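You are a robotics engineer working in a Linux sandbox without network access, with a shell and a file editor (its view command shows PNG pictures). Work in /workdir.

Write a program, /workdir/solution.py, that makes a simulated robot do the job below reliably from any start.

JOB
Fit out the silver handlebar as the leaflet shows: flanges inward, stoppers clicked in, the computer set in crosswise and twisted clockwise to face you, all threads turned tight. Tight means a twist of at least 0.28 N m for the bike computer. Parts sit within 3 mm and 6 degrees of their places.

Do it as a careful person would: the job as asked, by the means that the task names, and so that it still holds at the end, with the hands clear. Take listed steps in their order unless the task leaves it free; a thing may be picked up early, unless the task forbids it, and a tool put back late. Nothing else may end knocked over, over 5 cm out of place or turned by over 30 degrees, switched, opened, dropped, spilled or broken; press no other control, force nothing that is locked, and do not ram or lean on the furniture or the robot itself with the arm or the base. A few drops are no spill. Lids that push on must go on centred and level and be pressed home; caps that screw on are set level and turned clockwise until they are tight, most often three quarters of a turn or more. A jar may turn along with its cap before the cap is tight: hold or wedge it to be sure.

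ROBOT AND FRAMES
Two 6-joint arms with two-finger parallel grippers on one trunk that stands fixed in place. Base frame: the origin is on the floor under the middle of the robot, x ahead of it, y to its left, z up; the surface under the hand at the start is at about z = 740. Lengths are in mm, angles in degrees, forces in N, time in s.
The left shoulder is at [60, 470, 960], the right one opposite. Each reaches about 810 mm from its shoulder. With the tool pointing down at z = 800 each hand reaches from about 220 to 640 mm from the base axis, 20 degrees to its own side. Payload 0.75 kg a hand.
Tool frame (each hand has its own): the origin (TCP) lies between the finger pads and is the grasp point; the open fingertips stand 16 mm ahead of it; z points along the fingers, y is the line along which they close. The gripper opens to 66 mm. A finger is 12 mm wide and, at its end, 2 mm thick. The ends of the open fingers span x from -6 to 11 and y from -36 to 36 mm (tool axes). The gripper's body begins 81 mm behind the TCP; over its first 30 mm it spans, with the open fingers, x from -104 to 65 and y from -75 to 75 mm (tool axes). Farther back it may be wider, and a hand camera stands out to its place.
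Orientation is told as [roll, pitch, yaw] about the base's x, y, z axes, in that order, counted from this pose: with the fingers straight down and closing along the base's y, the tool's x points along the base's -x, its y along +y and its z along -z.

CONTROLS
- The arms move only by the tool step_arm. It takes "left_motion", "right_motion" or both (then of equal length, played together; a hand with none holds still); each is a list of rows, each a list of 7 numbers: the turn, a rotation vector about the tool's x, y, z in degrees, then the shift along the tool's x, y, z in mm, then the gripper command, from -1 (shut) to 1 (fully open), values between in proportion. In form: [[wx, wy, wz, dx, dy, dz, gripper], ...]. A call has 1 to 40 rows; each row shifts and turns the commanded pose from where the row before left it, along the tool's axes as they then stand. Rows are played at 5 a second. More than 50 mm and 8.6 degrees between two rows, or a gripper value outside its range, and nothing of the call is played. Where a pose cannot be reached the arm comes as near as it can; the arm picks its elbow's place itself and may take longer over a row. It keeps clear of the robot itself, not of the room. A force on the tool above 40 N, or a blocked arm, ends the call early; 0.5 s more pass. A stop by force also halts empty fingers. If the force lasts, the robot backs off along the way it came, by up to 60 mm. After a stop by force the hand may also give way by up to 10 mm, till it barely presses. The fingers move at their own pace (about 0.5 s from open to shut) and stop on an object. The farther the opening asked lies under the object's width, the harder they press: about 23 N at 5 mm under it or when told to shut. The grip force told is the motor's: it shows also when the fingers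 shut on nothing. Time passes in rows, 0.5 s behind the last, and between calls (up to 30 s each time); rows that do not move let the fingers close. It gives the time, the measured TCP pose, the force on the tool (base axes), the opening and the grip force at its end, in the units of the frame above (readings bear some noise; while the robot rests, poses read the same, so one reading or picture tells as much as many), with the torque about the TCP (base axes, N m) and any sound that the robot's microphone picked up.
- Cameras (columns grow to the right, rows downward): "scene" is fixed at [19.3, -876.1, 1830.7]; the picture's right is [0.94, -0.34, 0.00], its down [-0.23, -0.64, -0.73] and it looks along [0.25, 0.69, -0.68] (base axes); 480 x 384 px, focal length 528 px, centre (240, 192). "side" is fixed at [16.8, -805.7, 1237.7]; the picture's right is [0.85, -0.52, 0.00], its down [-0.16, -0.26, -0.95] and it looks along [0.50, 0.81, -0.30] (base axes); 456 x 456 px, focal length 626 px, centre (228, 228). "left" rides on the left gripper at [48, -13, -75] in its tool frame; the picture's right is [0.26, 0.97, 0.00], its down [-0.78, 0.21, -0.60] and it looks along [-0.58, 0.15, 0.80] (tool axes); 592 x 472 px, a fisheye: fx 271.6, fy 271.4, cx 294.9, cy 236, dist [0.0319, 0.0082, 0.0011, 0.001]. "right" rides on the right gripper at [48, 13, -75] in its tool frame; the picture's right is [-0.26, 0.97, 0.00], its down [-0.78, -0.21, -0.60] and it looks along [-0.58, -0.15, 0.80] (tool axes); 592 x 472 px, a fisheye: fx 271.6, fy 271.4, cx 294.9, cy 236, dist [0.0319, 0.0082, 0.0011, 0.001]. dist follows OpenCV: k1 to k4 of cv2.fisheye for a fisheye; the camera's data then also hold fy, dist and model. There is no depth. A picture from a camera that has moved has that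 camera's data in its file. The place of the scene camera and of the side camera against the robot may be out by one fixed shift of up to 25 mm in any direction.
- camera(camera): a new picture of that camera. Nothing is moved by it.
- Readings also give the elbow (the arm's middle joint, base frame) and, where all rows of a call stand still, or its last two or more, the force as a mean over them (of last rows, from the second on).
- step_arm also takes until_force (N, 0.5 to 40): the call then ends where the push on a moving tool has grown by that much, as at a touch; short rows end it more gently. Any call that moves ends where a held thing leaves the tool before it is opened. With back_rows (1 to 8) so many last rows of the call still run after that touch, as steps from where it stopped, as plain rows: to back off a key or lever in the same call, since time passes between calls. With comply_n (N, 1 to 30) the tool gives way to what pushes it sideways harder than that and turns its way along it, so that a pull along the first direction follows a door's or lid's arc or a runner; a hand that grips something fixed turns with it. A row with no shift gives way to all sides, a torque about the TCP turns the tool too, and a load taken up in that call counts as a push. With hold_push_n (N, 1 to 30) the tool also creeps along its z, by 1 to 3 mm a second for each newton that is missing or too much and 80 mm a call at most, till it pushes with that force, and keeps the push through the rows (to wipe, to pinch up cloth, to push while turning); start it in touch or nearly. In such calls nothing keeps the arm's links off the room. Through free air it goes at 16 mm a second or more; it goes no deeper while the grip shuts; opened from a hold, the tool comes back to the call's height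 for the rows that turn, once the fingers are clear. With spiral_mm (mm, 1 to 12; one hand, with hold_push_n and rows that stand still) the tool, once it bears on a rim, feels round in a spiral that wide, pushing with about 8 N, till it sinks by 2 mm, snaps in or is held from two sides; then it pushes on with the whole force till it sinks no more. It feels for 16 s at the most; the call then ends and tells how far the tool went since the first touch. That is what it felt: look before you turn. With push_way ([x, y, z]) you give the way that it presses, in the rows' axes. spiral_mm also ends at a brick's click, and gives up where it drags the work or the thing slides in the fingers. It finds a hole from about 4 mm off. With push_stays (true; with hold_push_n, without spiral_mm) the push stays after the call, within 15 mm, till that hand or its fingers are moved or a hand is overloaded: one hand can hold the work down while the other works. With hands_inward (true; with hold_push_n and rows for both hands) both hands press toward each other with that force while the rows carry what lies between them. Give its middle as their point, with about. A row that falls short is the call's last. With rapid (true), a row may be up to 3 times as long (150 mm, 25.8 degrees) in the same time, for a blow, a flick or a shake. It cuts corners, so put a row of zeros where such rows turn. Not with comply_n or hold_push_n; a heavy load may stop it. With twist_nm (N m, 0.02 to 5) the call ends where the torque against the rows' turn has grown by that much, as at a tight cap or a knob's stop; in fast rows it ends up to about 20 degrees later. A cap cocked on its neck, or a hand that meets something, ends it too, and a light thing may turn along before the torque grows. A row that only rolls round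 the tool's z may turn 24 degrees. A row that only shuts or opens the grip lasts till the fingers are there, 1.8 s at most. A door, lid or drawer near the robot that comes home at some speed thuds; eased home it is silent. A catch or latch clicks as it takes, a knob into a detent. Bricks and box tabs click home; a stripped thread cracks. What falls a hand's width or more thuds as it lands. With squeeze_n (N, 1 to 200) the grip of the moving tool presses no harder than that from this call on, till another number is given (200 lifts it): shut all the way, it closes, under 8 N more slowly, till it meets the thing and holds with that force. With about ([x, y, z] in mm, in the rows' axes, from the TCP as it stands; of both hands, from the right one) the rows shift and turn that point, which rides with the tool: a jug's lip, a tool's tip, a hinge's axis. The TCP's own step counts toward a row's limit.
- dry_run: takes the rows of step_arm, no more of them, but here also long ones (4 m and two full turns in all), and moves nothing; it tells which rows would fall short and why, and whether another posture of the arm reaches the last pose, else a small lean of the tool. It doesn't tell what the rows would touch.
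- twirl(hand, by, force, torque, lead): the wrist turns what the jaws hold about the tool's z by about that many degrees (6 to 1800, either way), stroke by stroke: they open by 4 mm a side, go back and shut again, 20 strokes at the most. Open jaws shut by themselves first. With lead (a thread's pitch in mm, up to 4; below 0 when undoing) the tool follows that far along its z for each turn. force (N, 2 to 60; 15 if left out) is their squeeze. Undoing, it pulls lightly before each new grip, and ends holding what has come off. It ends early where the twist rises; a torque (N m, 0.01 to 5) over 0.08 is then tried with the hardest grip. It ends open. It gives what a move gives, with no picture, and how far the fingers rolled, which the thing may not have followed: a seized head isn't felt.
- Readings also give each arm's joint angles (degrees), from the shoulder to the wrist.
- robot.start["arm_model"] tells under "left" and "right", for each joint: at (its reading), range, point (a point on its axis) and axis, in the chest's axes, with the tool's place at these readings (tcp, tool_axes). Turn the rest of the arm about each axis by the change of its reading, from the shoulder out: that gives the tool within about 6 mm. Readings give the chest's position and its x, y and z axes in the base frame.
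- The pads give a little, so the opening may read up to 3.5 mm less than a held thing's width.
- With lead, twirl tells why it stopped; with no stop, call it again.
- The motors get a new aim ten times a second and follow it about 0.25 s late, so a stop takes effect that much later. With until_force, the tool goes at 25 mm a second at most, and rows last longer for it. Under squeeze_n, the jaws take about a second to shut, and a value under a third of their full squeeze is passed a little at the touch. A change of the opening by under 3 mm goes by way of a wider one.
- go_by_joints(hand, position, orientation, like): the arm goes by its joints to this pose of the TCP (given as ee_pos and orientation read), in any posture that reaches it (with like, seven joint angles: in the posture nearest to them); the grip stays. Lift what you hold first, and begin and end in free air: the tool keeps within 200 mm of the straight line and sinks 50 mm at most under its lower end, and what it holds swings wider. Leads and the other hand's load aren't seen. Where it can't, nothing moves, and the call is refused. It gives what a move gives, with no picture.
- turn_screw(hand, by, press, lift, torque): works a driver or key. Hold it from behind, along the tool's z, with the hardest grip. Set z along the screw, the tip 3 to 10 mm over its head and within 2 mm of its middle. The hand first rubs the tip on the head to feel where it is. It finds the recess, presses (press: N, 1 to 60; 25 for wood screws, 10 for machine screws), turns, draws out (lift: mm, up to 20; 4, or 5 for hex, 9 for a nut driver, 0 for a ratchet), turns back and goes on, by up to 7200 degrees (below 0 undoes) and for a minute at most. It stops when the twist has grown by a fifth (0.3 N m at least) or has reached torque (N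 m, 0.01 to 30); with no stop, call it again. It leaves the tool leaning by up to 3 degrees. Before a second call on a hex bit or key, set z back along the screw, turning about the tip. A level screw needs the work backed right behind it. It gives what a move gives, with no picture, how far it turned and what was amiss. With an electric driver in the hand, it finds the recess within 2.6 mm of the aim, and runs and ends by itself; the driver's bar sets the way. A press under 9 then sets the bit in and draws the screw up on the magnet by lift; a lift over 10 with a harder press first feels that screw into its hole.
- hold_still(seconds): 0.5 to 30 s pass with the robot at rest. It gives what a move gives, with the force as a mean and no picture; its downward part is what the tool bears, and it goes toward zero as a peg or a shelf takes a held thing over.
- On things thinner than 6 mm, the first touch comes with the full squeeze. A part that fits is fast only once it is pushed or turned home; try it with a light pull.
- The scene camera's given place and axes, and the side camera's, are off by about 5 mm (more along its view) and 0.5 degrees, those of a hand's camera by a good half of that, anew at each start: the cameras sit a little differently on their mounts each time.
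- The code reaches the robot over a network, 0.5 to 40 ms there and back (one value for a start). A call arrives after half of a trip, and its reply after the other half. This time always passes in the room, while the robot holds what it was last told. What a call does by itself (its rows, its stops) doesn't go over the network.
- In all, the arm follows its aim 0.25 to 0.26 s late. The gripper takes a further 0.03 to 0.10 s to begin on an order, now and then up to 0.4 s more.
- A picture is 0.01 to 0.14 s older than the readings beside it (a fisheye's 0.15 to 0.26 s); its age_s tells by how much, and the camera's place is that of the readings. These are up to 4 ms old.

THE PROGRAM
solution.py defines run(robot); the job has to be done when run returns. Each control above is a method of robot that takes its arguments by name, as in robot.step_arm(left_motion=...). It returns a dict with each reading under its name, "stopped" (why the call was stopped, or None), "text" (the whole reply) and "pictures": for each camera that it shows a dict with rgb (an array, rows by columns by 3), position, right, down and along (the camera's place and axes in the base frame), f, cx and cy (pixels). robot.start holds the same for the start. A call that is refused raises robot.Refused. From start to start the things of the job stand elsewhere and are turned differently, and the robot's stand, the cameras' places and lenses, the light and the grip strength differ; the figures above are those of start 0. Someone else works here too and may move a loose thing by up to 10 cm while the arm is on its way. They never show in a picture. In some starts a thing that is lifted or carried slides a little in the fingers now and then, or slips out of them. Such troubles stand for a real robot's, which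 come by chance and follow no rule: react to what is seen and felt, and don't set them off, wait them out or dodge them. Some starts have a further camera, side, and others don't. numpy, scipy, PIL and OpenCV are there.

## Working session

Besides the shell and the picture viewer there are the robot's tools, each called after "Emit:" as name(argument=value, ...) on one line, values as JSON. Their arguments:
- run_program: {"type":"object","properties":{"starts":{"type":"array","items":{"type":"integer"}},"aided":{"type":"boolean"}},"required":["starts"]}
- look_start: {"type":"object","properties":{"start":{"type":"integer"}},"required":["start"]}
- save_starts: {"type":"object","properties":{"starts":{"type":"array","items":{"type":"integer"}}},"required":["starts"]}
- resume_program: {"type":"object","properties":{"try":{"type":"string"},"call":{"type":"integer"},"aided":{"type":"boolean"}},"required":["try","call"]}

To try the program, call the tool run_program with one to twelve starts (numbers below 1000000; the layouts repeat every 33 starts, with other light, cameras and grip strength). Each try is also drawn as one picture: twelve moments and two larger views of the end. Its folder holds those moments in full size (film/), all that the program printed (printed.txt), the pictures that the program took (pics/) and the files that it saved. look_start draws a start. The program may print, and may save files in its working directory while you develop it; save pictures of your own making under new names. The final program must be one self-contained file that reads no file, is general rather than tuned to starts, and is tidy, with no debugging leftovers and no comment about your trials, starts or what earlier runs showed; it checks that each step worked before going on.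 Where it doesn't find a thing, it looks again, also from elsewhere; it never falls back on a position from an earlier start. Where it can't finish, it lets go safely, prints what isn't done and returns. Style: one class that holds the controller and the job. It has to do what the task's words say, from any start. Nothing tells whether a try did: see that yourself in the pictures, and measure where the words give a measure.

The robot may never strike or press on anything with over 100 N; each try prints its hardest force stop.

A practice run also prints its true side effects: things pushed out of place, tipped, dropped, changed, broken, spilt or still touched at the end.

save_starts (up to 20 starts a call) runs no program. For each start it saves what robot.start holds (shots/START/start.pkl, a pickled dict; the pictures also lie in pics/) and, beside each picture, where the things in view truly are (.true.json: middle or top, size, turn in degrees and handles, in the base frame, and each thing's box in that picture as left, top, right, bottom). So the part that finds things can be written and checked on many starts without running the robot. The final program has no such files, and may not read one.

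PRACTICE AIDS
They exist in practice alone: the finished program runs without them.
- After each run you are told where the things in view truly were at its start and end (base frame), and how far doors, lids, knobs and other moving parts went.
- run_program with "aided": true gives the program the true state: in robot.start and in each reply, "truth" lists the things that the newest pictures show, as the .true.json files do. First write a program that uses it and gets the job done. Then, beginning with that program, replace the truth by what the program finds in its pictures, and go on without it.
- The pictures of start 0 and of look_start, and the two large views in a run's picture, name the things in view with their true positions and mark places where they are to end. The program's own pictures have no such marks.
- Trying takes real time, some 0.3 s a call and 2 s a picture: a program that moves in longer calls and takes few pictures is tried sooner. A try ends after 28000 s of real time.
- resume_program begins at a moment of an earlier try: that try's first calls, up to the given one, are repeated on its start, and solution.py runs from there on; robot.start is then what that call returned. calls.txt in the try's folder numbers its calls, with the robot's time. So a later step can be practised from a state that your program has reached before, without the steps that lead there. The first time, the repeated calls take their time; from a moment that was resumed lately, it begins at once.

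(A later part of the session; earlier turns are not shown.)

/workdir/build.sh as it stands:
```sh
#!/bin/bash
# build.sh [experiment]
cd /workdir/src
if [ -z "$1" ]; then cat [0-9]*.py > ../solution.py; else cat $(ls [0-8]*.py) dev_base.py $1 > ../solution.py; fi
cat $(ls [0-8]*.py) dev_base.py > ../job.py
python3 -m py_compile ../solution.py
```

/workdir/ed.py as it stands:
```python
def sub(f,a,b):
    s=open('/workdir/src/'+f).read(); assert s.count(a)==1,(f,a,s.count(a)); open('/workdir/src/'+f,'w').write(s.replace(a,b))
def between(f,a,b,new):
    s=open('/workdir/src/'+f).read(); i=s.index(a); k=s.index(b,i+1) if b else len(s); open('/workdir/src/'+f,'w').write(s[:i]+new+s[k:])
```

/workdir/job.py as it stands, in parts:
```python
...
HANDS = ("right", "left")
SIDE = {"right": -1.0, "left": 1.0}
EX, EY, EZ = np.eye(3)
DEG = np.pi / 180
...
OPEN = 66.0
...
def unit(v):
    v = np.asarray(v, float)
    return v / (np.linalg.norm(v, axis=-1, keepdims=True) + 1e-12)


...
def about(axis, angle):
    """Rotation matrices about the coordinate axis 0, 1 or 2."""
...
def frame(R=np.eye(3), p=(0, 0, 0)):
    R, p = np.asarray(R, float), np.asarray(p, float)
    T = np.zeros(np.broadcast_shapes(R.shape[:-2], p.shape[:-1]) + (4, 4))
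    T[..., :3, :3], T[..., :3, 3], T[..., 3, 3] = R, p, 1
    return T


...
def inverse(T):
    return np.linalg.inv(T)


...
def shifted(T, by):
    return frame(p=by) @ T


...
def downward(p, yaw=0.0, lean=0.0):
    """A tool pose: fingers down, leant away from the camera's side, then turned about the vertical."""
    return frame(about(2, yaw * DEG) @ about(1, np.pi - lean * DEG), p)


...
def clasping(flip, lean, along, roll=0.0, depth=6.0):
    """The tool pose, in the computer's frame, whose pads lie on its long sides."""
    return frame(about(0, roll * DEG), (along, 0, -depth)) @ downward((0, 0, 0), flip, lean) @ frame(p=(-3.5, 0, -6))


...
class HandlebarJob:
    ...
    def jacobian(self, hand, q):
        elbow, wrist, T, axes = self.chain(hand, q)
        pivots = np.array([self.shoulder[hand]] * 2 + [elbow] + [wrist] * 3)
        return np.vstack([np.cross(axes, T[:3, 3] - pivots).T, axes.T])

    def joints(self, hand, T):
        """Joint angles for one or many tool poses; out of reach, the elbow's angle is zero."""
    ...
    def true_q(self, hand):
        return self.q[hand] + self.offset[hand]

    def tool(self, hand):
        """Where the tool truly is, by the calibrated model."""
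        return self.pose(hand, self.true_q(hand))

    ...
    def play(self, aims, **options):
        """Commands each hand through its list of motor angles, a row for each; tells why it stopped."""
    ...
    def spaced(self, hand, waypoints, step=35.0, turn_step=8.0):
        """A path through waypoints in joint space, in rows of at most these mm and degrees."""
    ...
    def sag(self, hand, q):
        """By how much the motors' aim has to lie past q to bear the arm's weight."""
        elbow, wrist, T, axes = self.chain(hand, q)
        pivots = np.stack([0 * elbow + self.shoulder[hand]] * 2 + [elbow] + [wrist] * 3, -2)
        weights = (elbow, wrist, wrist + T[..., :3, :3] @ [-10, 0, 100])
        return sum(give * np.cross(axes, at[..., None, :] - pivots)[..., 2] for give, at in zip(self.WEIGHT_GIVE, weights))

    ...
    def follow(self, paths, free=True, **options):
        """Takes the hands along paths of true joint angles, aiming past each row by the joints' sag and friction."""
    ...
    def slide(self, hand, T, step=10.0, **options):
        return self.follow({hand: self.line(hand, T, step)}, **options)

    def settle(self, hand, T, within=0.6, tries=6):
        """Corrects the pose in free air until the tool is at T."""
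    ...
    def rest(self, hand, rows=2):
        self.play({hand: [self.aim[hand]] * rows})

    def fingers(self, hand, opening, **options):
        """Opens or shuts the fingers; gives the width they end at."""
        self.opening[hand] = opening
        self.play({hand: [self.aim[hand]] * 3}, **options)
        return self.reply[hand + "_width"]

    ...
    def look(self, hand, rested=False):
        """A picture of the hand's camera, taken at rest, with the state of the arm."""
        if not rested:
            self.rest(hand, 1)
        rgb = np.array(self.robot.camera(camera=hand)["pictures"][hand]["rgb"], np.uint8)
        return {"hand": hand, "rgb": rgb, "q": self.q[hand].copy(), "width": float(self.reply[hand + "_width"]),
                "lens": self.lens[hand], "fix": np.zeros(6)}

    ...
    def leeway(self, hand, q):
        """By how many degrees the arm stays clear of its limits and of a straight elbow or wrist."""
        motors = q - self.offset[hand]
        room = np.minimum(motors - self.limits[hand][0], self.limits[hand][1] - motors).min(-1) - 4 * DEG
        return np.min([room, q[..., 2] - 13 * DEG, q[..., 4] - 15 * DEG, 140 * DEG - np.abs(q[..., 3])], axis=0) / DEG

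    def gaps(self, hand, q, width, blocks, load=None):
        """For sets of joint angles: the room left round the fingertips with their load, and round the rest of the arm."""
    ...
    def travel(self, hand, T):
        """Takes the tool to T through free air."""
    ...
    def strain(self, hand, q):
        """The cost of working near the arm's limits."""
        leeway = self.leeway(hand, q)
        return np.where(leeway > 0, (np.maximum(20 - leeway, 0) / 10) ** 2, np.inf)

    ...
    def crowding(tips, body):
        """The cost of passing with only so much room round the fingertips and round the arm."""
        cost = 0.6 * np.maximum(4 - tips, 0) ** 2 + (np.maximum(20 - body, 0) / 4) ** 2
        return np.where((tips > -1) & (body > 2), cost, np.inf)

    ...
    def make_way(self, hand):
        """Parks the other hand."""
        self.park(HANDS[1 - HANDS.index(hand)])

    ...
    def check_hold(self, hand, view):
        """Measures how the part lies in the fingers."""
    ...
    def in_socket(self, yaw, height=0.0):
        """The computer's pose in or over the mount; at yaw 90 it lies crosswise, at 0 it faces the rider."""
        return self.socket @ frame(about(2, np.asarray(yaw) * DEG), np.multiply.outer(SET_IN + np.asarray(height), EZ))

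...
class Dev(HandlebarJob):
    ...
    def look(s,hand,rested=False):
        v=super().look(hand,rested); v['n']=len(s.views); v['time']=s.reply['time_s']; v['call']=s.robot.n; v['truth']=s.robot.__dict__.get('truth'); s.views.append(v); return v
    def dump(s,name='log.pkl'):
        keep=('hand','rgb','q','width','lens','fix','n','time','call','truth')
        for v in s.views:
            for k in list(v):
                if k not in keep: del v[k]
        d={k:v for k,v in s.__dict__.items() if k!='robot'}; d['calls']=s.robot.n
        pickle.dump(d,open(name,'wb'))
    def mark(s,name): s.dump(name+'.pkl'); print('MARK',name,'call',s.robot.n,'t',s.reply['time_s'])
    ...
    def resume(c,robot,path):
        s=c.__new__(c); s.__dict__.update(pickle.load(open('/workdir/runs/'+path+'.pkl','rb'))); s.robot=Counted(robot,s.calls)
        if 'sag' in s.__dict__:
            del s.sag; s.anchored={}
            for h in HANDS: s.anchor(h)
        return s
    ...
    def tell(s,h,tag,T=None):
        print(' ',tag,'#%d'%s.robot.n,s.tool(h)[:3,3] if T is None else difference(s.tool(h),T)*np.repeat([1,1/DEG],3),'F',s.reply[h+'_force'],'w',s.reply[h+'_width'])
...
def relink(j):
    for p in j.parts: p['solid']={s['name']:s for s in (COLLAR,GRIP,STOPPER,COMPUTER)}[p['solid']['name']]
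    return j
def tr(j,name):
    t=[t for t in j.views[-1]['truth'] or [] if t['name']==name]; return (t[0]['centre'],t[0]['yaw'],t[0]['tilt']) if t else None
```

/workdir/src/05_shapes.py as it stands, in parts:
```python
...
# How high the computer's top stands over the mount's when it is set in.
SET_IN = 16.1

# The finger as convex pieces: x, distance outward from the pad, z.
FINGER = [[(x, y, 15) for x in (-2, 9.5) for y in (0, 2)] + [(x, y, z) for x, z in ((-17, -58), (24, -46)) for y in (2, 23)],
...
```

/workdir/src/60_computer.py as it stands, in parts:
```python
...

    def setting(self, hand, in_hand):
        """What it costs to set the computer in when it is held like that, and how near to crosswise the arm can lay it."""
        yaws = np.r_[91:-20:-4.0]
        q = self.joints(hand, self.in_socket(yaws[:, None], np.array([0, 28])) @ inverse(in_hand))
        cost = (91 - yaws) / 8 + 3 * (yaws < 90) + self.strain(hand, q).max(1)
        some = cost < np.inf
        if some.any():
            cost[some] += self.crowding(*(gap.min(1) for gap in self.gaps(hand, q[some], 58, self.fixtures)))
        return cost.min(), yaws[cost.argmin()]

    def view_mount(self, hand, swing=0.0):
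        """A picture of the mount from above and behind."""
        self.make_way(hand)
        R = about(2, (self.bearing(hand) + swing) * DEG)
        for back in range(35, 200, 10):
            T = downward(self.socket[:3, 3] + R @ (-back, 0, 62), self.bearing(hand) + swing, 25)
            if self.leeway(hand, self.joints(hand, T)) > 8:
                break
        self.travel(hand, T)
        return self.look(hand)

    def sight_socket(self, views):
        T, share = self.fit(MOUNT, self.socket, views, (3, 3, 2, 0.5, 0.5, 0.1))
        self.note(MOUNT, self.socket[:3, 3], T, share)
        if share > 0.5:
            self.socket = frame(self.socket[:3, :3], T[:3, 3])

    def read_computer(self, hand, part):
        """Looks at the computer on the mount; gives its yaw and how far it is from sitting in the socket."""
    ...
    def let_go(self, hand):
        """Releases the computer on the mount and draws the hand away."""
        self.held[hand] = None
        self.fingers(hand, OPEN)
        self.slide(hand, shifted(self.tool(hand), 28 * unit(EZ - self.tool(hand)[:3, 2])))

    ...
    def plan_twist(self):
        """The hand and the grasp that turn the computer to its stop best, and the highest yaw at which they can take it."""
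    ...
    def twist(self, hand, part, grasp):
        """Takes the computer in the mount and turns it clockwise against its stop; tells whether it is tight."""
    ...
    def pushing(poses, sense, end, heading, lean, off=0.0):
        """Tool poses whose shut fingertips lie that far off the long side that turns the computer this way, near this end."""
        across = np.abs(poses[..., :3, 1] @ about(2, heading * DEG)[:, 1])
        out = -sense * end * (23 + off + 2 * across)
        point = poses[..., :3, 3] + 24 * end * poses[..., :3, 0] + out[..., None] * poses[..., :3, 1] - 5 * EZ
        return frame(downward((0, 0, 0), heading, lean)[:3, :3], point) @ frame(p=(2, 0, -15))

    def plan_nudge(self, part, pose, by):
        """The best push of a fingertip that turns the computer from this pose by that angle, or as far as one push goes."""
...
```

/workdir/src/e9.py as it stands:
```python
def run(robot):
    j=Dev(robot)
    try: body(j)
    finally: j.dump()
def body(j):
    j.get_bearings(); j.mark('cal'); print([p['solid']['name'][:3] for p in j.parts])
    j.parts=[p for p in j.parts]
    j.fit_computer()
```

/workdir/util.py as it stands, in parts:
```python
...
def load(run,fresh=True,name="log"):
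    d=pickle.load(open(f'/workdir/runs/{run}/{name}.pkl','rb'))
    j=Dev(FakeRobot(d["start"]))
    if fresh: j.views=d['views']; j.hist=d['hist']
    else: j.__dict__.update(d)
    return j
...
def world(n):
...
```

```bash
cd /workdir && cat > t15.py <<'E'
from util import *
for n in (1,13,2,8,5,4,3,11,12,0):
    j=world(n); j.socket=j.stand; j.offset={h:np.zeros(6) for h in HANDS}; print(n,j.stand[:2,3],j.links if n==1 else '')
    for rho in (0,5,10,15,20,25,30,35):
        R=[]
        for h in HANDS:
          for flip in (0,180):
            for lean in list(range(20,57,4))+list(range(-56,-19,4)):
                for along in (-24,-12,0,12,24):
                    G=clasping(flip,lean,along); P=j.in_socket(90.5,np.array([1,20])+17*np.tan(rho*DEG))@frame(about(0,-rho*DEG))
                    q=j.joints(h,P@G); lw=j.leeway(h,q).min()
                    if lw>0:
                        g=np.array(j.gaps(h,q,58,j.fixtures)).min(1); R.append((round(float(j.strain(h,q).max()+j.crowding(*g)),1),h,flip,lean,along,round(lw),g,q[0]/DEG))
        R.sort(key=lambda r:r[0])
        if R and R[0][0]<99:
            print('  ',rho,*R[0])
            if R[0][0]<1.5: break
E
./build.sh e9.py; python3 t15.py
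```

```text
1 [570. -15.] [305.89 300.01 199.75]
   0 1.0 right 0 56 -24 10 [ 6.45 21.95] [ 27.16  67.51  35.38  58.05  60.83 -86.09]
13 [ 570. -115.] 
   0 13.4 right 180 -20 -24 14 [1.44 7.97] [ 26.75  62.94  29.9   18.24  78.6  113.96]
   5 3.9 right 180 -20 -12 17 [ 3.06 12.68] [ 28.57  59.83  35.65  16.14  71.24 113.75]
   10 0.4 right 180 -20 -12 22 [ 4.85 17.44] [ 29.36  55.73  43.45  14.33  63.15 112.59]
2 [ 620. -115.] 
   15 13.2 right 180 -32 24 9 [ 0.56 11.21] [ 27.26  67.5   25.06  25.11  61.91 105.53]
   20 1.7 right 180 -28 24 13 [ 2.82 17.32] [ 29.1   63.9   31.21  18.88  55.82 106.95]
   25 0.2 right 0 20 12 16 [ 4.09 18.79] [ 31.9   61.15  34.72   6.11  53.02 -65.39]
8 [620. -65.] 
   5 2.8 right 180 -52 -24 3 [ 5.23 19.1 ] [21.46 73.81 21.6  51.05 67.15 95.07]
   10 1.5 right 180 -52 -24 8 [ 4.07 21.7 ] [21.82 69.71 29.66 52.4  61.34 87.96]
   15 1.1 right 0 44 -12 9 [ 5.54 19.86] [ 25.72  67.88  28.44  40.65  57.45 -85.3 ]
5 [620. -15.] 
   15 10.3 right 0 52 -24 2 [ 2.71 10.06] [ 27.08  74.95  18.4   48.28  58.06 -86.73]
   20 3.4 right 180 -44 -12 2 [ 4.77 19.13] [30.06 73.71 18.26 36.34 54.57 98.87]
   25 1.9 right 180 -44 -12 8 [ 3.76 17.27] [30.6  69.16 27.79 38.04 46.7  92.35]
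   30 1.1 right 180 -32 -24 13 [ 3.04 22.43] [ 33.67  64.75  32.58  18.13  42.84 105.5 ]
4 [620.  35.] 
   10 13.5 left 180 52 24 3 [5.27 6.87] [-25.06  73.74  20.66 -49.34  61.2   84.61]
   15 2.7 left 0 -40 24 5 [ 7.23 17.11] [ -27.99   70.92   21.57  -33.22   59.16 -102.92]
   20 0.8 left 0 -44 24 11 [ 9.68 20.19] [-27.5   66.14  33.13 -40.66  49.83 -91.59]
3 [620.  85.] 
   5 14.9 left 180 44 24 6 [3.24 5.85] [-22.    71.03  22.02 -41.5   68.81  78.73]
   10 3.4 left 0 -36 24 10 [ 5.1 13.9] [ -24.08   67.45   26.41  -31.73   64.84 -103.03]
   15 0.4 left 0 -32 24 13 [ 7.11 19.68] [ -25.8    63.79   32.24  -26.16   58.99 -103.33]
11 [ 670. -115.] 
   20 5.3 right 180 -44 -24 2 [ 2.17 19.47] [18.19 73.68 18.32 41.65 62.04 88.02]
   25 1.9 right 180 -40 -12 7 [ 3.41 18.45] [20.74 69.82 24.78 37.08 54.53 87.42]
   30 0.7 right 0 24 -24 12 [ 3.52 23.26] [ 25.69  64.92  29.46  13.13  49.82 -76.58]
12 [670. -65.] 
   30 3.0 right 180 -40 -24 5 [ 2.79 20.42] [24.58 71.88 21.53 34.53 49.43 88.94]
   35 1.0 right 0 36 -24 10 [ 4.18 20.77] [ 26.84  67.46  29.06  28.89  41.61 -89.85]
0 [670.  85.] 
   25 2.2 left 180 44 24 5 [ 9.97 23.02] [-21.98  72.02  21.32 -40.34  54.3   92.32]
   30 1.0 left 0 -36 24 10 [ 7.96 25.26] [-24.19  67.33  28.95 -30.12  46.69 -91.16]
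```

```bash
cd /workdir && cat > /tmp/p.py <<'E'
import sys; sys.path.insert(0,'/workdir')
from ed import *
between('60_computer.py','    def setting(','    def view_mount','''    def poised(self, tilt, height):
        """The computer's pose crosswise over the mount, tipped toward the robot about the ring's near rim."""
        rim = np.array([0, 17, -SET_IN])
        return self.in_socket(CROSSWISE, height) @ frame(about(0, -np.asarray(tilt) * DEG), rim) @ frame(p=-rim)

    def setting(self, hand, in_hand):
        """What it costs to set the computer in when it is held like that, and how far the arm has to tip it to reach."""
        tilts = np.arange(0, 37, 2.0)
        q = self.joints(hand, self.poised(tilts[:, None], np.array([1, 25])) @ inverse(in_hand))
        cost = (tilts / 11) ** 2 + self.strain(hand, q).max(1)
        some = cost < np.inf
        if some.any():
            cost[some] += self.crowding(*(gap.min(1) for gap in self.gaps(hand, q[some], 58, self.fixtures)))
        return cost.min(), tilts[cost.argmin()]

''')
sub('05_shapes.py','SET_IN = 16.1\n','SET_IN = 16.1\nCROSSWISE = 90.5\n')
sub('60_computer.py','out[..., None] * poses[..., :3, 1] - 5 * EZ','out[..., None] * poses[..., :3, 1] - 7.5 * EZ')
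E
python3 /tmp/p.py
cat > src/e12.py <<'E'
def run(robot):
    j=relink(Dev.resume(robot,'020_start28/held'))
    try: body(j)
    finally: j.dump()
def body(j):
    h='right'; part=j.held[h]; j.rest(h); rho=30
    at=lambda z: j.poised(rho,z)@inverse(part['in_hand'])
    print(j.leeway(h,j.joints(h,at(1))),j.gaps(h,j.joints(h,at(1)),58,j.fixtures))
    j.travel(h,at(25)); v=j.look(h); j.check_hold(h,v); j.sight_socket([v])
    T=at(1.5); j.slide(h,T,4); j.settle(h,T,.6,6); j.tell(h,'over',T); j.look(h); print(tr(j,'bike computer'))
    part['yaw']=90.5; part['seat']='mount'; j.held[h]=None; j.fingers(h,OPEN); j.look(h); print(tr(j,'bike computer'),j.heard)
    j.let_go(h); j.read_computer(h,part); j.mark('set')
    def push(a,b):
        pose=j.in_socket(a); pl=j.plan_nudge(part,pose,b-a); how=pl['how']; h=pl['hand']; j.make_way(h); sg=np.sign(b-a); print(h,how[1:],pl['by'])
        j.opening[h]=0; T=j.pushing(pose,*how,6)
        j.travel(h,shifted(T,25*unit(EZ-T[:3,2]))); j.slide(h,T,5); j.settle(h,T)
        for y in np.linspace(a,a+pl['by'],5):
            T=j.pushing(j.in_socket(y),*how,0); j.slide(h,T,3,free=False); j.look(h); print('%.1f'%y,tr(j,'bike computer'),(j.tool(h)-T)[:3,3],j.heard)
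        T=shifted(j.tool(h),8*sg*how[1]*-j.in_socket(y)[:3,1]); j.slide(h,T,4); j.slide(h,shifted(T,25*unit(EZ-T[:3,2]))); j.opening[h]=OPEN; j.read_computer(h,part)
    push(part['yaw'],45)
    push(part['yaw'],10)
    h,G,hi=j.plan_twist(); print(j.twist(h,part,G)); j.read_computer(h,part)
E
./build.sh e12.py
```

```text
(no output)
```

Emit:
resume_program(try="020_start28", call=75, aided=true)

```text
start 28: the program ran to its end; ended at 221 s after 94 calls; force stops 0; side effects: none; picture: runs/028_start28/film.png
truly, at the start (base frame, mm): lock collar middle [284.0, 338.0, 772.0], turned -173.0 degrees; lock collar middle [310.0, 152.0, 772.0], turned 8.0 degrees; flanged grip middle [297.0, 245.0, 772.0], turned 4.0 degrees; lock collar middle [308.0, -142.0, 772.0], turned -173.0 degrees; lock collar middle [336.0, -328.0, 772.0], turned 8.0 degrees; flanged grip middle [322.0, -235.0, 772.0], turned 4.0 degrees; bar end stopper middle [418.0, 36.0, 761.0], turned -66.0 degrees; bar end stopper middle [423.0, -390.0, 753.0], turned 61.0 degrees; bike computer middle [313.0, -51.0, 750.0], turned -35.0 degrees; left grip rest middle [302.0, 208.0, 756.0], turned -82.0 degrees; right grip rest middle [327.0, -272.0, 756.0], turned -81.0 degrees; handlebar leaflet middle [654.0, 18.0, 873.0], turned -102.0 degrees
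truly, at the end (base frame, mm): lock collar middle [284.0, 338.0, 772.0], turned -173.0 degrees; lock collar middle [310.0, 152.0, 772.0], turned 8.0 degrees; flanged grip middle [297.0, 245.0, 772.0], turned 4.0 degrees; lock collar middle [336.0, -328.0, 772.0], turned 8.0 degrees; flanged grip middle [322.0, -235.0, 772.0], turned 4.0 degrees; bar end stopper middle [418.0, 36.0, 761.0], turned -66.0 degrees; bar end stopper middle [423.0, -390.0, 753.0], turned 61.0 degrees; bike computer middle [568.0, -15.0, 887.0], turned -91.0 degrees; handlebar leaflet middle [654.0, 18.0, 873.0], turned -102.0 degrees; cassette lockring middle [298.0, 672.0, 765.0], turned -90.0 degrees; right grip rest middle [327.0, -272.0, 756.0], turned -81.0 degrees; eleven tooth sprocket middle [298.0, 757.0, 766.0], turned -90.0 degrees; left grip rest middle [302.0, 208.0, 756.0], turned -82.0 degrees; spacer board middle [370.0, 800.0, 754.0], turned -90.0 degrees
14.335209090253374 (np.float64(8.346890449523926), np.float64(7.341339111328125))
  over #82 [ 0.21  0.09 -0.44  0.11 -0.4   0.35] F [3.2, 3.8, -1.1] w 45.1
([562.0, -13.0, 896.0], 1.0, 30)
([568.0, -15.0, 888.0], -1.0, 0) 
  read 89.7 [-0.71 -0.19  0.09] [0.26 0.4 ] 1.0 ([568.0, -15.0, 888.0], -1.0, 0)
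MARK set call 92 t 134.0
left (1, np.float64(-28.616532314589037), 36) -44.66858242891648
89.7 ([568.0, -15.0, 888.0], -1.0, 0) [-0.42 -0.49  2.39] 
78.5 ([568.0, -15.0, 888.0], -1.0, 0) [-4.29 -4.67  3.25] 
67.3 ([568.0, -15.0, 888.0], -15.0, 0) [-3.07 -2.23  2.15] 
56.2 ([568.0, -15.0, 888.0], -29.0, 0) [-1.67 -1.31  1.52] 
45.0 ([568.0, -15.0, 888.0], -41.0, 0) [-0.5   0.11  1.4 ] 
  read 48.6 [-0.98 -1.03 -1.4 ] [ 0.03 -0.49] 1.0 ([568.0, -15.0, 888.0], -41.0, 0)
left (1, np.float64(-58.61653231458904), 44) -38.58983307721127
48.6 ([568.0, -15.0, 888.0], -41.0, 0) [1.39 0.9  7.02] 
38.9 ([568.0, -15.0, 888.0], -43.0, 0) [-1.09 -1.84  6.87] 
29.3 ([568.0, -15.0, 887.0], -48.0, 0) [-1.03 -2.4   9.53] 
19.6 ([568.0, -15.0, 887.0], -54.0, 0) [-0.62 -2.53 11.52] 
10.0 ([568.0, -15.0, 887.0], -60.0, 0) [ 0.11 -2.32 13.27] 
  read 29.8 [-0.06 -0.67 -0.88] [ 0.5 -0.6] 1.0 ([568.0, -15.0, 887.0], -60.0, 0)
  pinch #155 [ 0.27  0.35  0.65  0.08 -0.38 -0.08] F [-0.8, -0.1, 0.7] w 65.9
   tw 9.3 [ 0.6  -0.68 15.94] [0.16, -0.12, 0.27] [-3.2, -4.4, 0.6] 45.8
   tw 6.2 [ 0.64 -0.48 16.  ] [0.19, -0.19, 0.33] [-2.8, -5.5, 1.2] 45.4
   tw 5.0 [ 0.68 -0.48 15.95] [0.2, -0.18, 0.36] [-4.4, -5.8, 1.3] 45.4
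   tw 3.5 [ 0.57 -0.72 15.86] [0.17, -0.15, 0.36] [-4.3, -6.4, 1.6] 45.4
   tw 1.8 [ 0.48 -0.82 15.85] [0.0, -0.01, 0.35] [-4.5, -5.7, 0.8] 45.4
   tw 0.4 [ 0.65 -0.45 15.97] [0.24, -0.2, 0.39] [-5.2, -6.9, 1.2] 45.4
   tw -0.7 [ 0.72 -0.4  15.83] [0.18, -0.18, 0.74] [-5.2, -7.1, 0.3] 45.4
True
  read -0.4 [-1.19  0.05 -0.45] [-0.25  0.42] 1.0 ([568.0, -15.0, 887.0], -91.0, 0)
```

```bash
cd /workdir && cat > t16.py <<'E'
from util import *
run=sys.argv[1]; h=sys.argv[2]; a,b=int(sys.argv[3]),int(sys.argv[4])
j=load(run,fresh=False)
for k,(r,aim,q) in enumerate(j.hist):
    if a<=r['time_s']<=b:
        T=j.pose(h,q[h]+j.offset[h]); print(k,r['time_s'],(T[:3,3]-j.socket[:3,3]).round(1),'q',(q[h]/DEG).round(1),'lag',((aim[h]-q[h]-j.sag(h,q[h]))/DEG).round(2),r[h+'_force'])
E
grep -n "" runs/028_start28/calls.txt | sed -n 118,150p | cut -c1-110; python3 t16.py 028_start28 left 160 195
```

```text
118:118 162.2 s step_arm
119:119 163.9 s step_arm
120:120 164.7 s step_arm
121:121 164.7 s camera
122:122 166.9 s step_arm
123:123 168.4 s step_arm
124:124 169.5 s step_arm
125:125 170.3 s step_arm
126:126 171.0 s step_arm
127:127 171.7 s step_arm
128:128 172.4 s step_arm
129:129 173.2 s step_arm
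130:130 174.3 s step_arm
131:131 175.0 s step_arm
132:132 175.0 s camera
133:133 176.2 s step_arm
134:134 176.9 s step_arm
135:135 176.9 s camera
136:136 178.2 s step_arm
137:137 179.0 s step_arm
138:138 179.0 s camera
139:139 180.3 s step_arm
140:140 181.1 s step_arm
141:141 181.1 s camera
142:142 182.6 s step_arm
143:143 183.3 s step_arm
144:144 183.3 s camera
145:145 184.3 s step_arm
146:146 185.4 s step_arm
147:147 187.8 s step_arm
148:148 188.5 s step_arm
149:149 188.5 s camera
150:150 193.3 s step_arm
80 160.1 [-9.2 38.7 21. ] q [-43.6  58.3  42.1  11.1  46.6 -22.9] lag [ 0.25  0.67 -0.28 -0.13 -0.24  0.06] [-7.2, 6.0, -1.0]
81 161.1 [-14.4  44.4  17. ] q [-43.5  56.6  45.9  11.2  44.8 -22.7] lag [-0.07 -1.    0.58  0.41 -0.08 -1.04] [6.4, -6.1, -0.8]
82 162.2 [-19.1  50.9  43.5] q [-43.6  53.3  46.9  11.5  47.  -24. ] lag [-0.45 -0.76  0.58 -0.25 -0.19  0.63] [5.1, -4.3, -0.8]
83 163.9 [-41.5  36.3  68.2] q [-43.   58.3  29.5  -1.8  67.4  -1.3] lag [ 0.44  1.43 -1.05 -0.23  0.63  0.58] [-6.2, 5.5, -0.5]
84 164.7 [-41.5  36.4  68.2] q [-42.9  58.3  29.3  -2.   67.6  -1.2] lag [ 0.32  0.46 -0.27 -0.06  0.03  0.36] [-7.2, 5.0, -1.4]
85 166.9 [-17.8  54.6  41.1] q [-35.8  49.9  57.1 -29.1  35.3  38.1] lag [ 0.17  0.49  0.53 -0.55 -0.15  0.94] [-0.2, -0.8, 1.6]
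86 168.4 [-12.5  50.1   4.6] q [-35.9  54.4  55.5 -30.2  33.6  39.5] lag [-0.25 -0.56 -0.4  -0.37 -0.17  0.35] [-4.7, 3.3, 1.1]
87 169.5 [-11.7  48.7  11.1] q [-35.9  54.   55.4 -30.8  33.5  40. ] lag [-0.31 -1.23 -0.05  0.25 -0.06 -0.24] [2.1, -1.2, -2.3]
88 170.3 [-10.7  48.2  17.2] q [-35.9  53.6  55.2 -30.6  33.6  40. ] lag [-0.34 -0.8   0.64  0.23 -0.07 -0.55] [6.2, -3.0, -0.8]
89 171.0 [-10.7  48.3  17.7] q [-35.9  53.5  55.3 -30.5  33.5  39.8] lag [-0.32 -0.73  0.63  0.1  -0.07 -0.36] [4.7, -2.8, -0.8]
90 171.7 [-12.   48.1  17.5] q [-36.   53.4  55.5 -30.5  33.5  39.8] lag [-0.24 -0.6   0.39  0.02 -0.04 -0.36] [5.4, -3.3, -1.2]
91 172.4 [-12.   48.3  18.1] q [-36.   53.3  55.6 -30.6  33.5  39.9] lag [-0.19 -0.35  0.    0.14  0.05 -0.53] [3.4, -2.4, -1.3]
92 173.2 [-12.5  48.   18.1] q [-36.   53.2  55.7 -30.7  33.5  39.8] lag [-0.19  0.45 -0.51  0.32  0.12 -0.44] [-2.3, 1.0, -0.7]
93 174.3 [-6.5 44.8 24.9] q [-36.   53.9  53.3 -29.3  34.2  38. ] lag [-0.16  1.28 -0.65 -0.16  0.39  0.35] [-5.2, 3.4, 0.3]
94 175.0 [-6.4 44.6 25. ] q [-36.   53.9  53.3 -29.6  34.2  38.3] lag [-0.18  1.26 -0.63  0.07  0.41  0.07] [-4.4, 3.8, -0.1]
95 176.2 [-3.1 41.4 24.9] q [-36.   55.   51.4 -29.4  35.   38.1] lag [ 0.4   1.32 -0.84  0.26  0.61  0.19] [-6.3, 4.9, 1.0]
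96 176.9 [-3.  41.4 24.9] q [-36.   55.   51.3 -29.4  35.   38. ] lag [ 0.39  1.3  -0.8   0.25  0.59  0.19] [-6.8, 4.3, 0.9]
97 178.2 [ 2.6 39.5 27.6] q [-35.8  56.1  48.8 -28.7  36.3  37.2] lag [ 0.45  1.44 -0.59  0.04  0.4   0.32] [-5.7, 5.6, 1.8]
98 179.0 [ 2.6 39.5 27.5] q [-35.7  56.2  48.6 -28.7  36.6  37.2] lag [ 0.42  1.37 -0.41  0.03  0.15  0.35] [-6.5, 3.7, 2.2]
99 180.3 [ 8.  37.7 29.5] q [-35.5  57.3  46.3 -28.3  37.5  36.8] lag [ 0.39  1.57 -0.54  0.23  0.36  0.27] [-6.4, 3.7, 2.1]
100 181.1 [ 8.1 37.6 29.5] q [-35.5  57.3  46.2 -28.3  37.5  36.8] lag [ 0.4   1.53 -0.48  0.21  0.33  0.29] [-6.4, 3.5, 2.0]
101 182.6 [13.5 35.3 31.3] q [-35.3  58.6  43.5 -28.   38.8  36.1] lag [ 0.23  1.6  -0.38  0.59  0.22 -0.04] [-6.3, 4.1, 3.7]
102 183.3 [13.6 35.2 31.3] q [-35.3  58.7  43.4 -28.   38.8  36.1] lag [ 0.23  1.56 -0.31  0.57  0.19 -0.01] [-5.4, 3.8, 3.3]
103 184.3 [10.3 40.  31.7] q [-35.1  57.4  45.8 -29.   38.2  37.4] lag [ 0.52 -0.72  0.84 -0.4  -0.42  0.79] [6.6, -5.3, -1.5]
104 185.4 [ 8.  50.8 54.1] q [-34.4  53.8  48.2 -29.   39.1  37.9] lag [ 0.2  -0.67  0.45  0.26  0.33 -0.61] [5.8, -4.6, -1.1]
105 187.8 [-39.5  38.   68. ] q [-42.5  58.8  28.4  -2.6  68.4  -1.2] lag [-0.42  0.84  0.13  0.76 -0.33 -0.06] [-6.9, 6.3, -0.6]
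106 188.5 [-39.4  38.4  68. ] q [-42.6  58.9  28.2  -2.4  68.6  -1.3] lag [-0.32  0.68 -0.04 -0.03 -0.32  0.01] [-5.7, 5.8, -1.1]
107 193.3 [-271.2  502.1  159.6] q [  4.9 -12.1 105.4  -1.8  87.4   2.8] lag [ 0.97  0.19  0.36 -0.21 -0.37  1.39] [2.3, -0.5, 0.6]
```

```bash
cd /workdir && cat > t16.py <<'E'
from util import *
run=sys.argv[1]; h=sys.argv[2]; a,b=int(sys.argv[3]),int(sys.argv[4])
j=load(run,fresh=False)
for k,(r,aim,q) in enumerate(j.hist):
    if a<=r['time_s']<=b:
        T=j.pose(h,q[h]+j.offset[h]); tau=j.jacobian(h,q[h]).T@np.r_[r[h+'_force'],1000*np.array(r[h+'_wrist_torque'])]
        lag=(aim[h]-q[h]-j.sag(h,q[h]))/DEG
        print(k,(T[:3,3]-j.socket[:3,3]).round(1),'lag',lag.round(2),'felt',(-tau/j.STIFFNESS/DEG).round(2))
E
python3 t16.py 028_start28 left 160 182
```

```text
80 [-9.2 38.7 21. ] lag [ 0.25  0.67 -0.28 -0.13 -0.24  0.06] felt [ 0.08 -0.45 -0.92  0.16 -1.1   0.27]
81 [-14.4  44.4  17. ] lag [-0.07 -1.    0.58  0.41 -0.08 -1.04] felt [ 0.19 -0.02  0.63  0.01  0.9  -0.02]
82 [-19.1  50.9  43.5] lag [-0.45 -0.76  0.58 -0.25 -0.19  0.63] felt [-0.01 -0.07  0.47 -0.11  0.75 -0.32]
83 [-41.5  36.3  68.2] lag [ 0.44  1.43 -1.05 -0.23  0.63  0.58] felt [ 0.1  -0.14 -0.6   0.01 -1.03  0.13]
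84 [-41.5  36.4  68.2] lag [ 0.32  0.46 -0.27 -0.06  0.03  0.36] felt [ 0.58 -0.35 -0.75  0.14 -1.11  0.08]
85 [-17.8  54.6  41.1] lag [ 0.17  0.49  0.53 -0.55 -0.15  0.94] felt [0.35 0.39 0.27 0.15 0.08 0.09]
86 [-12.5  50.1   4.6] lag [-0.25 -0.56 -0.4  -0.37 -0.17  0.35] felt [ 0.25  0.08 -0.41 -0.02 -0.58  0.26]
87 [-11.7  48.7  11.1] lag [-0.31 -1.23 -0.05  0.25 -0.06 -0.24] felt [-0.21 -0.53 -0.14 -0.1   0.09 -0.06]
88 [-10.7  48.2  17.2] lag [-0.34 -0.8   0.64  0.23 -0.07 -0.55] felt [-0.79 -0.06  0.48 -0.06  0.66 -0.27]
89 [-10.7  48.3  17.7] lag [-0.32 -0.73  0.63  0.1  -0.07 -0.36] felt [-0.43 -0.07  0.38 -0.02  0.54 -0.22]
90 [-12.   48.1  17.5] lag [-0.24 -0.6   0.39  0.02 -0.04 -0.36] felt [-0.42 -0.18  0.37 -0.02  0.52 -0.25]
91 [-12.   48.3  18.1] lag [-0.19 -0.35  0.    0.14  0.05 -0.53] felt [-0.19 -0.22  0.19 -0.02  0.36 -0.16]
92 [-12.5  48.   18.1] lag [-0.19  0.45 -0.51  0.32  0.12 -0.44] felt [ 0.36 -0.21 -0.31 -0.05 -0.29 -0.24]
93 [-6.5 44.8 24.9] lag [-0.16  1.28 -0.65 -0.16  0.39  0.35] felt [ 0.38 -0.02 -0.48 -0.05 -0.58 -0.06]
94 [-6.4 44.6 25. ] lag [-0.18  1.26 -0.63  0.07  0.41  0.07] felt [-0.03 -0.11 -0.5  -0.13 -0.51 -0.  ]
95 [-3.1 41.4 24.9] lag [ 0.4   1.32 -0.84  0.26  0.61  0.19] felt [ 0.16  0.12 -0.51 -0.07 -0.67  0.08]
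96 [-3.  41.4 24.9] lag [ 0.39  1.3  -0.8   0.25  0.59  0.19] felt [ 0.53  0.07 -0.56 -0.02 -0.76  0.18]
97 [ 2.6 39.5 27.6] lag [ 0.45  1.44 -0.59  0.04  0.4   0.32] felt [-0.26  0.33 -0.36 -0.11 -0.59 -0.04]
98 [ 2.6 39.5 27.5] lag [ 0.42  1.37 -0.41  0.03  0.15  0.35] felt [ 0.7   0.46 -0.23  0.09 -0.6  -0.13]
99 [ 8.  37.7 29.5] lag [ 0.39  1.57 -0.54  0.23  0.36  0.27] felt [ 0.61  0.42 -0.25  0.08 -0.6   0.16]
100 [ 8.1 37.6 29.5] lag [ 0.4   1.53 -0.48  0.21  0.33  0.29] felt [ 0.69  0.4  -0.25  0.11 -0.61  0.21]
```

```bash
cd /workdir && cat > src/e13.py <<'E'
def run(robot):
    j=Dev(robot); out=[]
    P=[((330,350,1000),0,0),((300,250,830),0,0),((280,430,840),60,20),((420,400,960),0,20),((480,300,1010),0,40),((560,160,1020),30,50),((600,120,1030),35,58),((520,420,1100),0,70),((420,250,1020),-40,20)]
    for p,yaw,lean in P:
        G={h:j.joints(h,downward(np.multiply(p,(1,SIDE[h],1))+(0,0,40 if p[2]<900 else 0),-SIDE[h]*yaw,lean)) for h in HANDS}
        j.follow({h:j.spaced(h,[j.true_q(h),G[h]],30,7) for h in HANDS},free=False)
        for d in (-2,2,-2,0):
            A={h:G[h]+j.sag(h,G[h])+d*DEG*np.array([1,.8,-1,1.5,1.5,1.5]) for h in HANDS}
            j.play({h:list(np.linspace(j.aim[h],A[h],7)[1:]) for h in HANDS})
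            out.append({h:(j.q[h].copy(),j.aim[h].copy(),j.sag(h,j.q[h]),j.reply[h+'_force'],j.reply[h+'_wrist_torque']) for h in HANDS})
    pickle.dump(out,open('fr.pkl','wb'))
E
./build.sh e13.py
```

```text
(no output)
```

Emit:
run_program(starts=[28,22])

```text
start 28: the program ran to its end; ended at 88 s after 45 calls; force stops 0; side effects: none; picture: runs/029_start28/film.png
truly, at the start (base frame, mm): lock collar middle [284.0, 338.0, 772.0], turned -173.0 degrees; lock collar middle [310.0, 152.0, 772.0], turned 8.0 degrees; flanged grip middle [297.0, 245.0, 772.0], turned 4.0 degrees; lock collar middle [308.0, -142.0, 772.0], turned -173.0 degrees; lock collar middle [336.0, -328.0, 772.0], turned 8.0 degrees; flanged grip middle [322.0, -235.0, 772.0], turned 4.0 degrees; bar end stopper middle [418.0, 36.0, 761.0], turned -66.0 degrees; bar end stopper middle [423.0, -390.0, 753.0], turned 61.0 degrees; bike computer middle [313.0, -51.0, 750.0], turned -35.0 degrees; left grip rest middle [302.0, 208.0, 756.0], turned -82.0 degrees; right grip rest middle [327.0, -272.0, 756.0], turned -81.0 degrees; handlebar leaflet middle [654.0, 18.0, 873.0], turned -102.0 degrees
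truly, at the end (base frame, mm): lock collar middle [284.0, 338.0, 772.0], turned -173.0 degrees; lock collar middle [310.0, 152.0, 772.0], turned 8.0 degrees; flanged grip middle [297.0, 245.0, 772.0], turned 4.0 degrees; lock collar middle [308.0, -142.0, 772.0], turned -173.0 degrees; lock collar middle [336.0, -328.0, 772.0], turned 8.0 degrees; flanged grip middle [322.0, -235.0, 772.0], turned 4.0 degrees; bar end stopper middle [418.0, 36.0, 761.0], turned -66.0 degrees; bar end stopper middle [423.0, -390.0, 753.0], turned 61.0 degrees; bike computer middle [313.0, -51.0, 750.0], turned -35.0 degrees; right grip rest middle [327.0, -272.0, 756.0], turned -81.0 degrees; left grip rest middle [302.0, 208.0, 756.0], turned -82.0 degrees; handlebar leaflet middle [654.0, 18.0, 873.0], turned -102.0 degrees; finned pad middle [400.0, -561.0, 771.0], turned -90.0 degrees; pad board middle [400.0, -585.0, 752.0], turned -90.0 degrees; finned pad middle [400.0, -613.0, 771.0], turned -90.0 degrees

start 22: the program ran to its end; ended at 88 s after 45 calls; force stops 0; side effects: none; picture: runs/029_start22/film.png
truly, at the start (base frame, mm): lock collar middle [441.0, 285.0, 772.0], turned -154.0 degrees; lock collar middle [526.0, 117.0, 772.0], turned 27.0 degrees; flanged grip middle [484.0, 201.0, 772.0], turned 22.0 degrees; lock collar middle [437.0, -203.0, 772.0], turned -174.0 degrees; lock collar middle [461.0, -389.0, 772.0], turned 7.0 degrees; flanged grip middle [449.0, -296.0, 772.0], turned 3.0 degrees; bar end stopper middle [348.0, 110.0, 753.0], turned -38.0 degrees; bar end stopper middle [403.0, -531.0, 753.0], turned -138.0 degrees; bike computer middle [432.0, -57.0, 750.0], turned -41.0 degrees; left grip rest middle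 [501.0, 168.0, 756.0], turned -63.0 degrees; right grip rest middle [454.0, -333.0, 756.0], turned -83.0 degrees
truly, at the end (base frame, mm): lock collar middle [441.0, 285.0, 772.0], turned -154.0 degrees; lock collar middle [526.0, 117.0, 772.0], turned 27.0 degrees; flanged grip middle [484.0, 201.0, 772.0], turned 22.0 degrees; lock collar middle [437.0, -203.0, 772.0], turned -174.0 degrees; lock collar middle [461.0, -389.0, 772.0], turned 7.0 degrees; flanged grip middle [449.0, -296.0, 772.0], turned 3.0 degrees; bar end stopper middle [348.0, 110.0, 753.0], turned -38.0 degrees; bar end stopper middle [403.0, -531.0, 753.0], turned -138.0 degrees; bike computer middle [432.0, -57.0, 750.0], turned -41.0 degrees; right grip rest middle [454.0, -333.0, 756.0], turned -83.0 degrees; left grip rest middle [501.0, 168.0, 756.0], turned -63.0 degrees; handlebar leaflet middle [735.0, -208.0, 873.0], turned -82.0 degrees; cassette lockring middle [398.0, 572.0, 765.0], turned -90.0 degrees
```

```bash
cd /workdir && cat > t17.py <<'E'
from util import *
for run in ('029_start28','029_start22'):
    o=pickle.load(open(f'runs/{run}/fr.pkl','rb'))
    for h in HANDS:
        print(run,h)
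        for k in range(0,len(o),4):
            L=np.array([(e[h][1]-e[h][0]-e[h][2])/DEG for e in o[k:k+4]]); lo=(L[0]+L[2])/2; hi=(L[1]+L[3])/2
            print('  sag',(o[k][h][2]/DEG)[1:5].round(1),'band',((hi-lo)/2*[1,1,-1,1,1,1]).round(2),'mid',((hi+lo)/2).round(2))
E
python3 t17.py
```

```text
029_start28 right
  sag [-0.6 -0.6 -0.1 -0.1] band [ 0.37  0.33  0.35  0.07 -0.05  0.36] mid [-0.27 -0.22 -0.05  0.37 -0.07 -0.33]
  sag [-0.8 -0.5 -0.1 -0.1] band [0.3  0.56 0.6  0.09 0.28 0.3 ] mid [-0.11 -0.19 -0.11  0.23  0.04 -0.11]
  sag [-0.3 -0.5  0.2 -0. ] band [0.28 0.29 0.49 0.15 0.19 0.34] mid [-0.15 -0.24 -0.02  0.2   0.06 -0.26]
  sag [-0.7 -0.5 -0.1 -0.2] band [0.19 0.41 0.46 0.26 0.02 0.11] mid [-0.12 -0.3   0.07  0.19 -0.08 -0.09]
  sag [-0.8 -0.6 -0.3 -0.2] band [0.34 0.57 0.58 0.07 0.22 0.15] mid [-0.09 -0.39  0.05  0.36 -0.15 -0.08]
  sag [-1.2 -0.6 -0.  -0.4] band [0.28 0.65 0.41 0.19 0.01 0.38] mid [ 0.   -0.28 -0.05 -0.2   0.18  0.37]
  sag [-1.3 -0.6  0.  -0.4] band [ 0.28  0.73  0.52 -0.23  0.14  0.39] mid [-0.06 -0.29 -0.03  0.32  0.06 -0.23]
  sag [-0.6 -0.6 -0.1 -0. ] band [ 0.28  0.49  0.52 -0.96  0.09  1.22] mid [-0.1  -0.35 -0.09  0.64 -0.07 -0.43]
  sag [-1.  -0.6 -0.4 -0. ] band [0.32 0.63 0.6  0.14 0.3  0.29] mid [-0.06 -0.4   0.23  0.28 -0.12  0.11]
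029_start28 left
  sag [-0.6 -0.6  0.  -0.1] band [0.28 0.41 0.41 0.19 0.15 0.27] mid [ 0.22 -0.17 -0.13 -0.22  0.02  0.27]
  sag [-0.8 -0.5  0.  -0.1] band [0.38 0.53 0.43 0.06 0.1  0.43] mid [-0.   -0.12 -0.15  0.16  0.02 -0.24]
  sag [-0.3 -0.5 -0.3 -0. ] band [0.27 0.26 0.39 0.2  0.   0.23] mid [-0.04 -0.01 -0.22 -0.09  0.07  0.17]
  sag [-0.7 -0.5  0.1 -0.2] band [0.29 0.53 0.5  0.17 0.27 0.28] mid [ 0.05 -0.09 -0.14 -0.13  0.02  0.07]
  sag [-0.8 -0.6  0.3 -0.2] band [0.22 0.5  0.48 0.27 0.22 0.16] mid [-0.06 -0.09 -0.21 -0.31  0.12  0.  ]
  sag [-1.2 -0.6  0.  -0.4] band [ 0.25  0.68  0.48  0.47  0.2  -0.07] mid [-0.02 -0.04 -0.32 -0.16  0.23  0.13]
  sag [-1.3 -0.6 -0.  -0.4] band [0.3  0.76 0.46 0.24 0.26 0.12] mid [-0.06  0.05 -0.47  0.14  0.34 -0.01]
  sag [-0.6 -0.6  0.1 -0.1] band [ 0.2   0.52  0.52 -0.39  0.25  0.49] mid [-0.02 -0.08 -0.18  0.8   0.04 -0.99]
  sag [-1.  -0.6  0.3 -0. ] band [0.3  0.57 0.36 0.17 0.08 0.22] mid [-0.04 -0.1  -0.13 -0.25 -0.04 -0.05]
029_start22 right
  sag [-0.6 -0.6 -0.1 -0.1] band [0.22 0.61 0.67 0.23 0.27 0.28] mid [-0.16 -0.03 -0.11  0.15  0.   -0.18]
  sag [-0.8 -0.5 -0.1 -0.1] band [0.27 0.51 0.42 0.26 0.11 0.28] mid [-0.04 -0.16 -0.14  0.07  0.08 -0.02]
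  sag [-0.3 -0.5  0.2 -0. ] band [0.05 0.28 0.46 0.17 0.25 0.09] mid [-0.04 -0.06 -0.14  0.29  0.09 -0.28]
  sag [-0.7 -0.6 -0.1 -0.2] band [ 0.16  0.57  0.61  0.34  0.25 -0.01] mid [-0.01 -0.14  0.02  0.19 -0.02  0.03]
  sag [-0.8 -0.6 -0.3 -0.2] band [0.35 0.56 0.5  0.06 0.1  0.61] mid [-0.03 -0.18 -0.04  0.17 -0.07  0.08]
  sag [-1.2 -0.6 -0.  -0.4] band [0.28 0.79 0.59 0.07 0.2  0.39] mid [ 0.02 -0.2  -0.12 -0.05  0.12  0.27]
  sag [-1.3 -0.6  0.  -0.4] band [ 0.27  0.76  0.55 -0.01  0.33  0.19] mid [-0.01 -0.21 -0.07  0.24  0.22 -0.22]
  sag [-0.6 -0.6 -0.1 -0. ] band [ 0.21  0.48  0.46 -0.35 -0.1   0.52] mid [-0.08 -0.29 -0.06  0.52 -0.09 -0.13]
  sag [-1.  -0.6 -0.4 -0. ] band [0.25 0.59 0.45 0.3  0.11 0.28] mid [-0.02 -0.12 -0.18  0.16  0.14  0.04]
029_start22 left
  sag [-0.6 -0.6  0.  -0.1] band [0.28 0.49 0.59 0.19 0.12 0.32] mid [ 0.21 -0.17 -0.04 -0.27 -0.08  0.32]
  sag [-0.8 -0.5  0.  -0. ] band [0.23 0.53 0.5  0.06 0.1  0.31] mid [-0.03 -0.18  0.03 -0.13 -0.23  0.01]
  sag [-0.3 -0.5 -0.3 -0. ] band [ 0.22  0.26  0.6   0.39  0.22 -0.03] mid [-0.02  0.19 -0.09 -0.35 -0.18  0.49]
  sag [-0.7 -0.6  0.1 -0.2] band [0.24 0.52 0.62 0.28 0.25 0.11] mid [ 0.11  0.06 -0.17 -0.42 -0.13  0.25]
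  sag [-0.8 -0.6  0.3 -0.2] band [0.19 0.65 0.72 0.11 0.3  0.22] mid [ 0.09 -0.01 -0.12 -0.25 -0.25  0.08]
  sag [-1.2 -0.6  0.  -0.4] band [ 0.34  0.75  0.58 -0.24  0.06  0.81] mid [ 0.08  0.14 -0.53 -0.48  0.32  0.43]
  sag [-1.3 -0.6 -0.  -0.4] band [0.23 0.85 0.67 0.27 0.22 0.3 ] mid [ 0.05  0.11 -0.48 -0.38  0.22  0.31]
  sag [-0.6 -0.6  0.1 -0.1] band [ 0.27  0.4   0.33  0.72 -0.06 -0.53] mid [ 0.03 -0.1  -0.08  0.87 -0.15 -1.19]
  sag [-1.  -0.6  0.3 -0. ] band [0.18 0.6  0.47 0.25 0.1  0.28] mid [-0.03 -0.23  0.01 -0.31 -0.22 -0.05]
```

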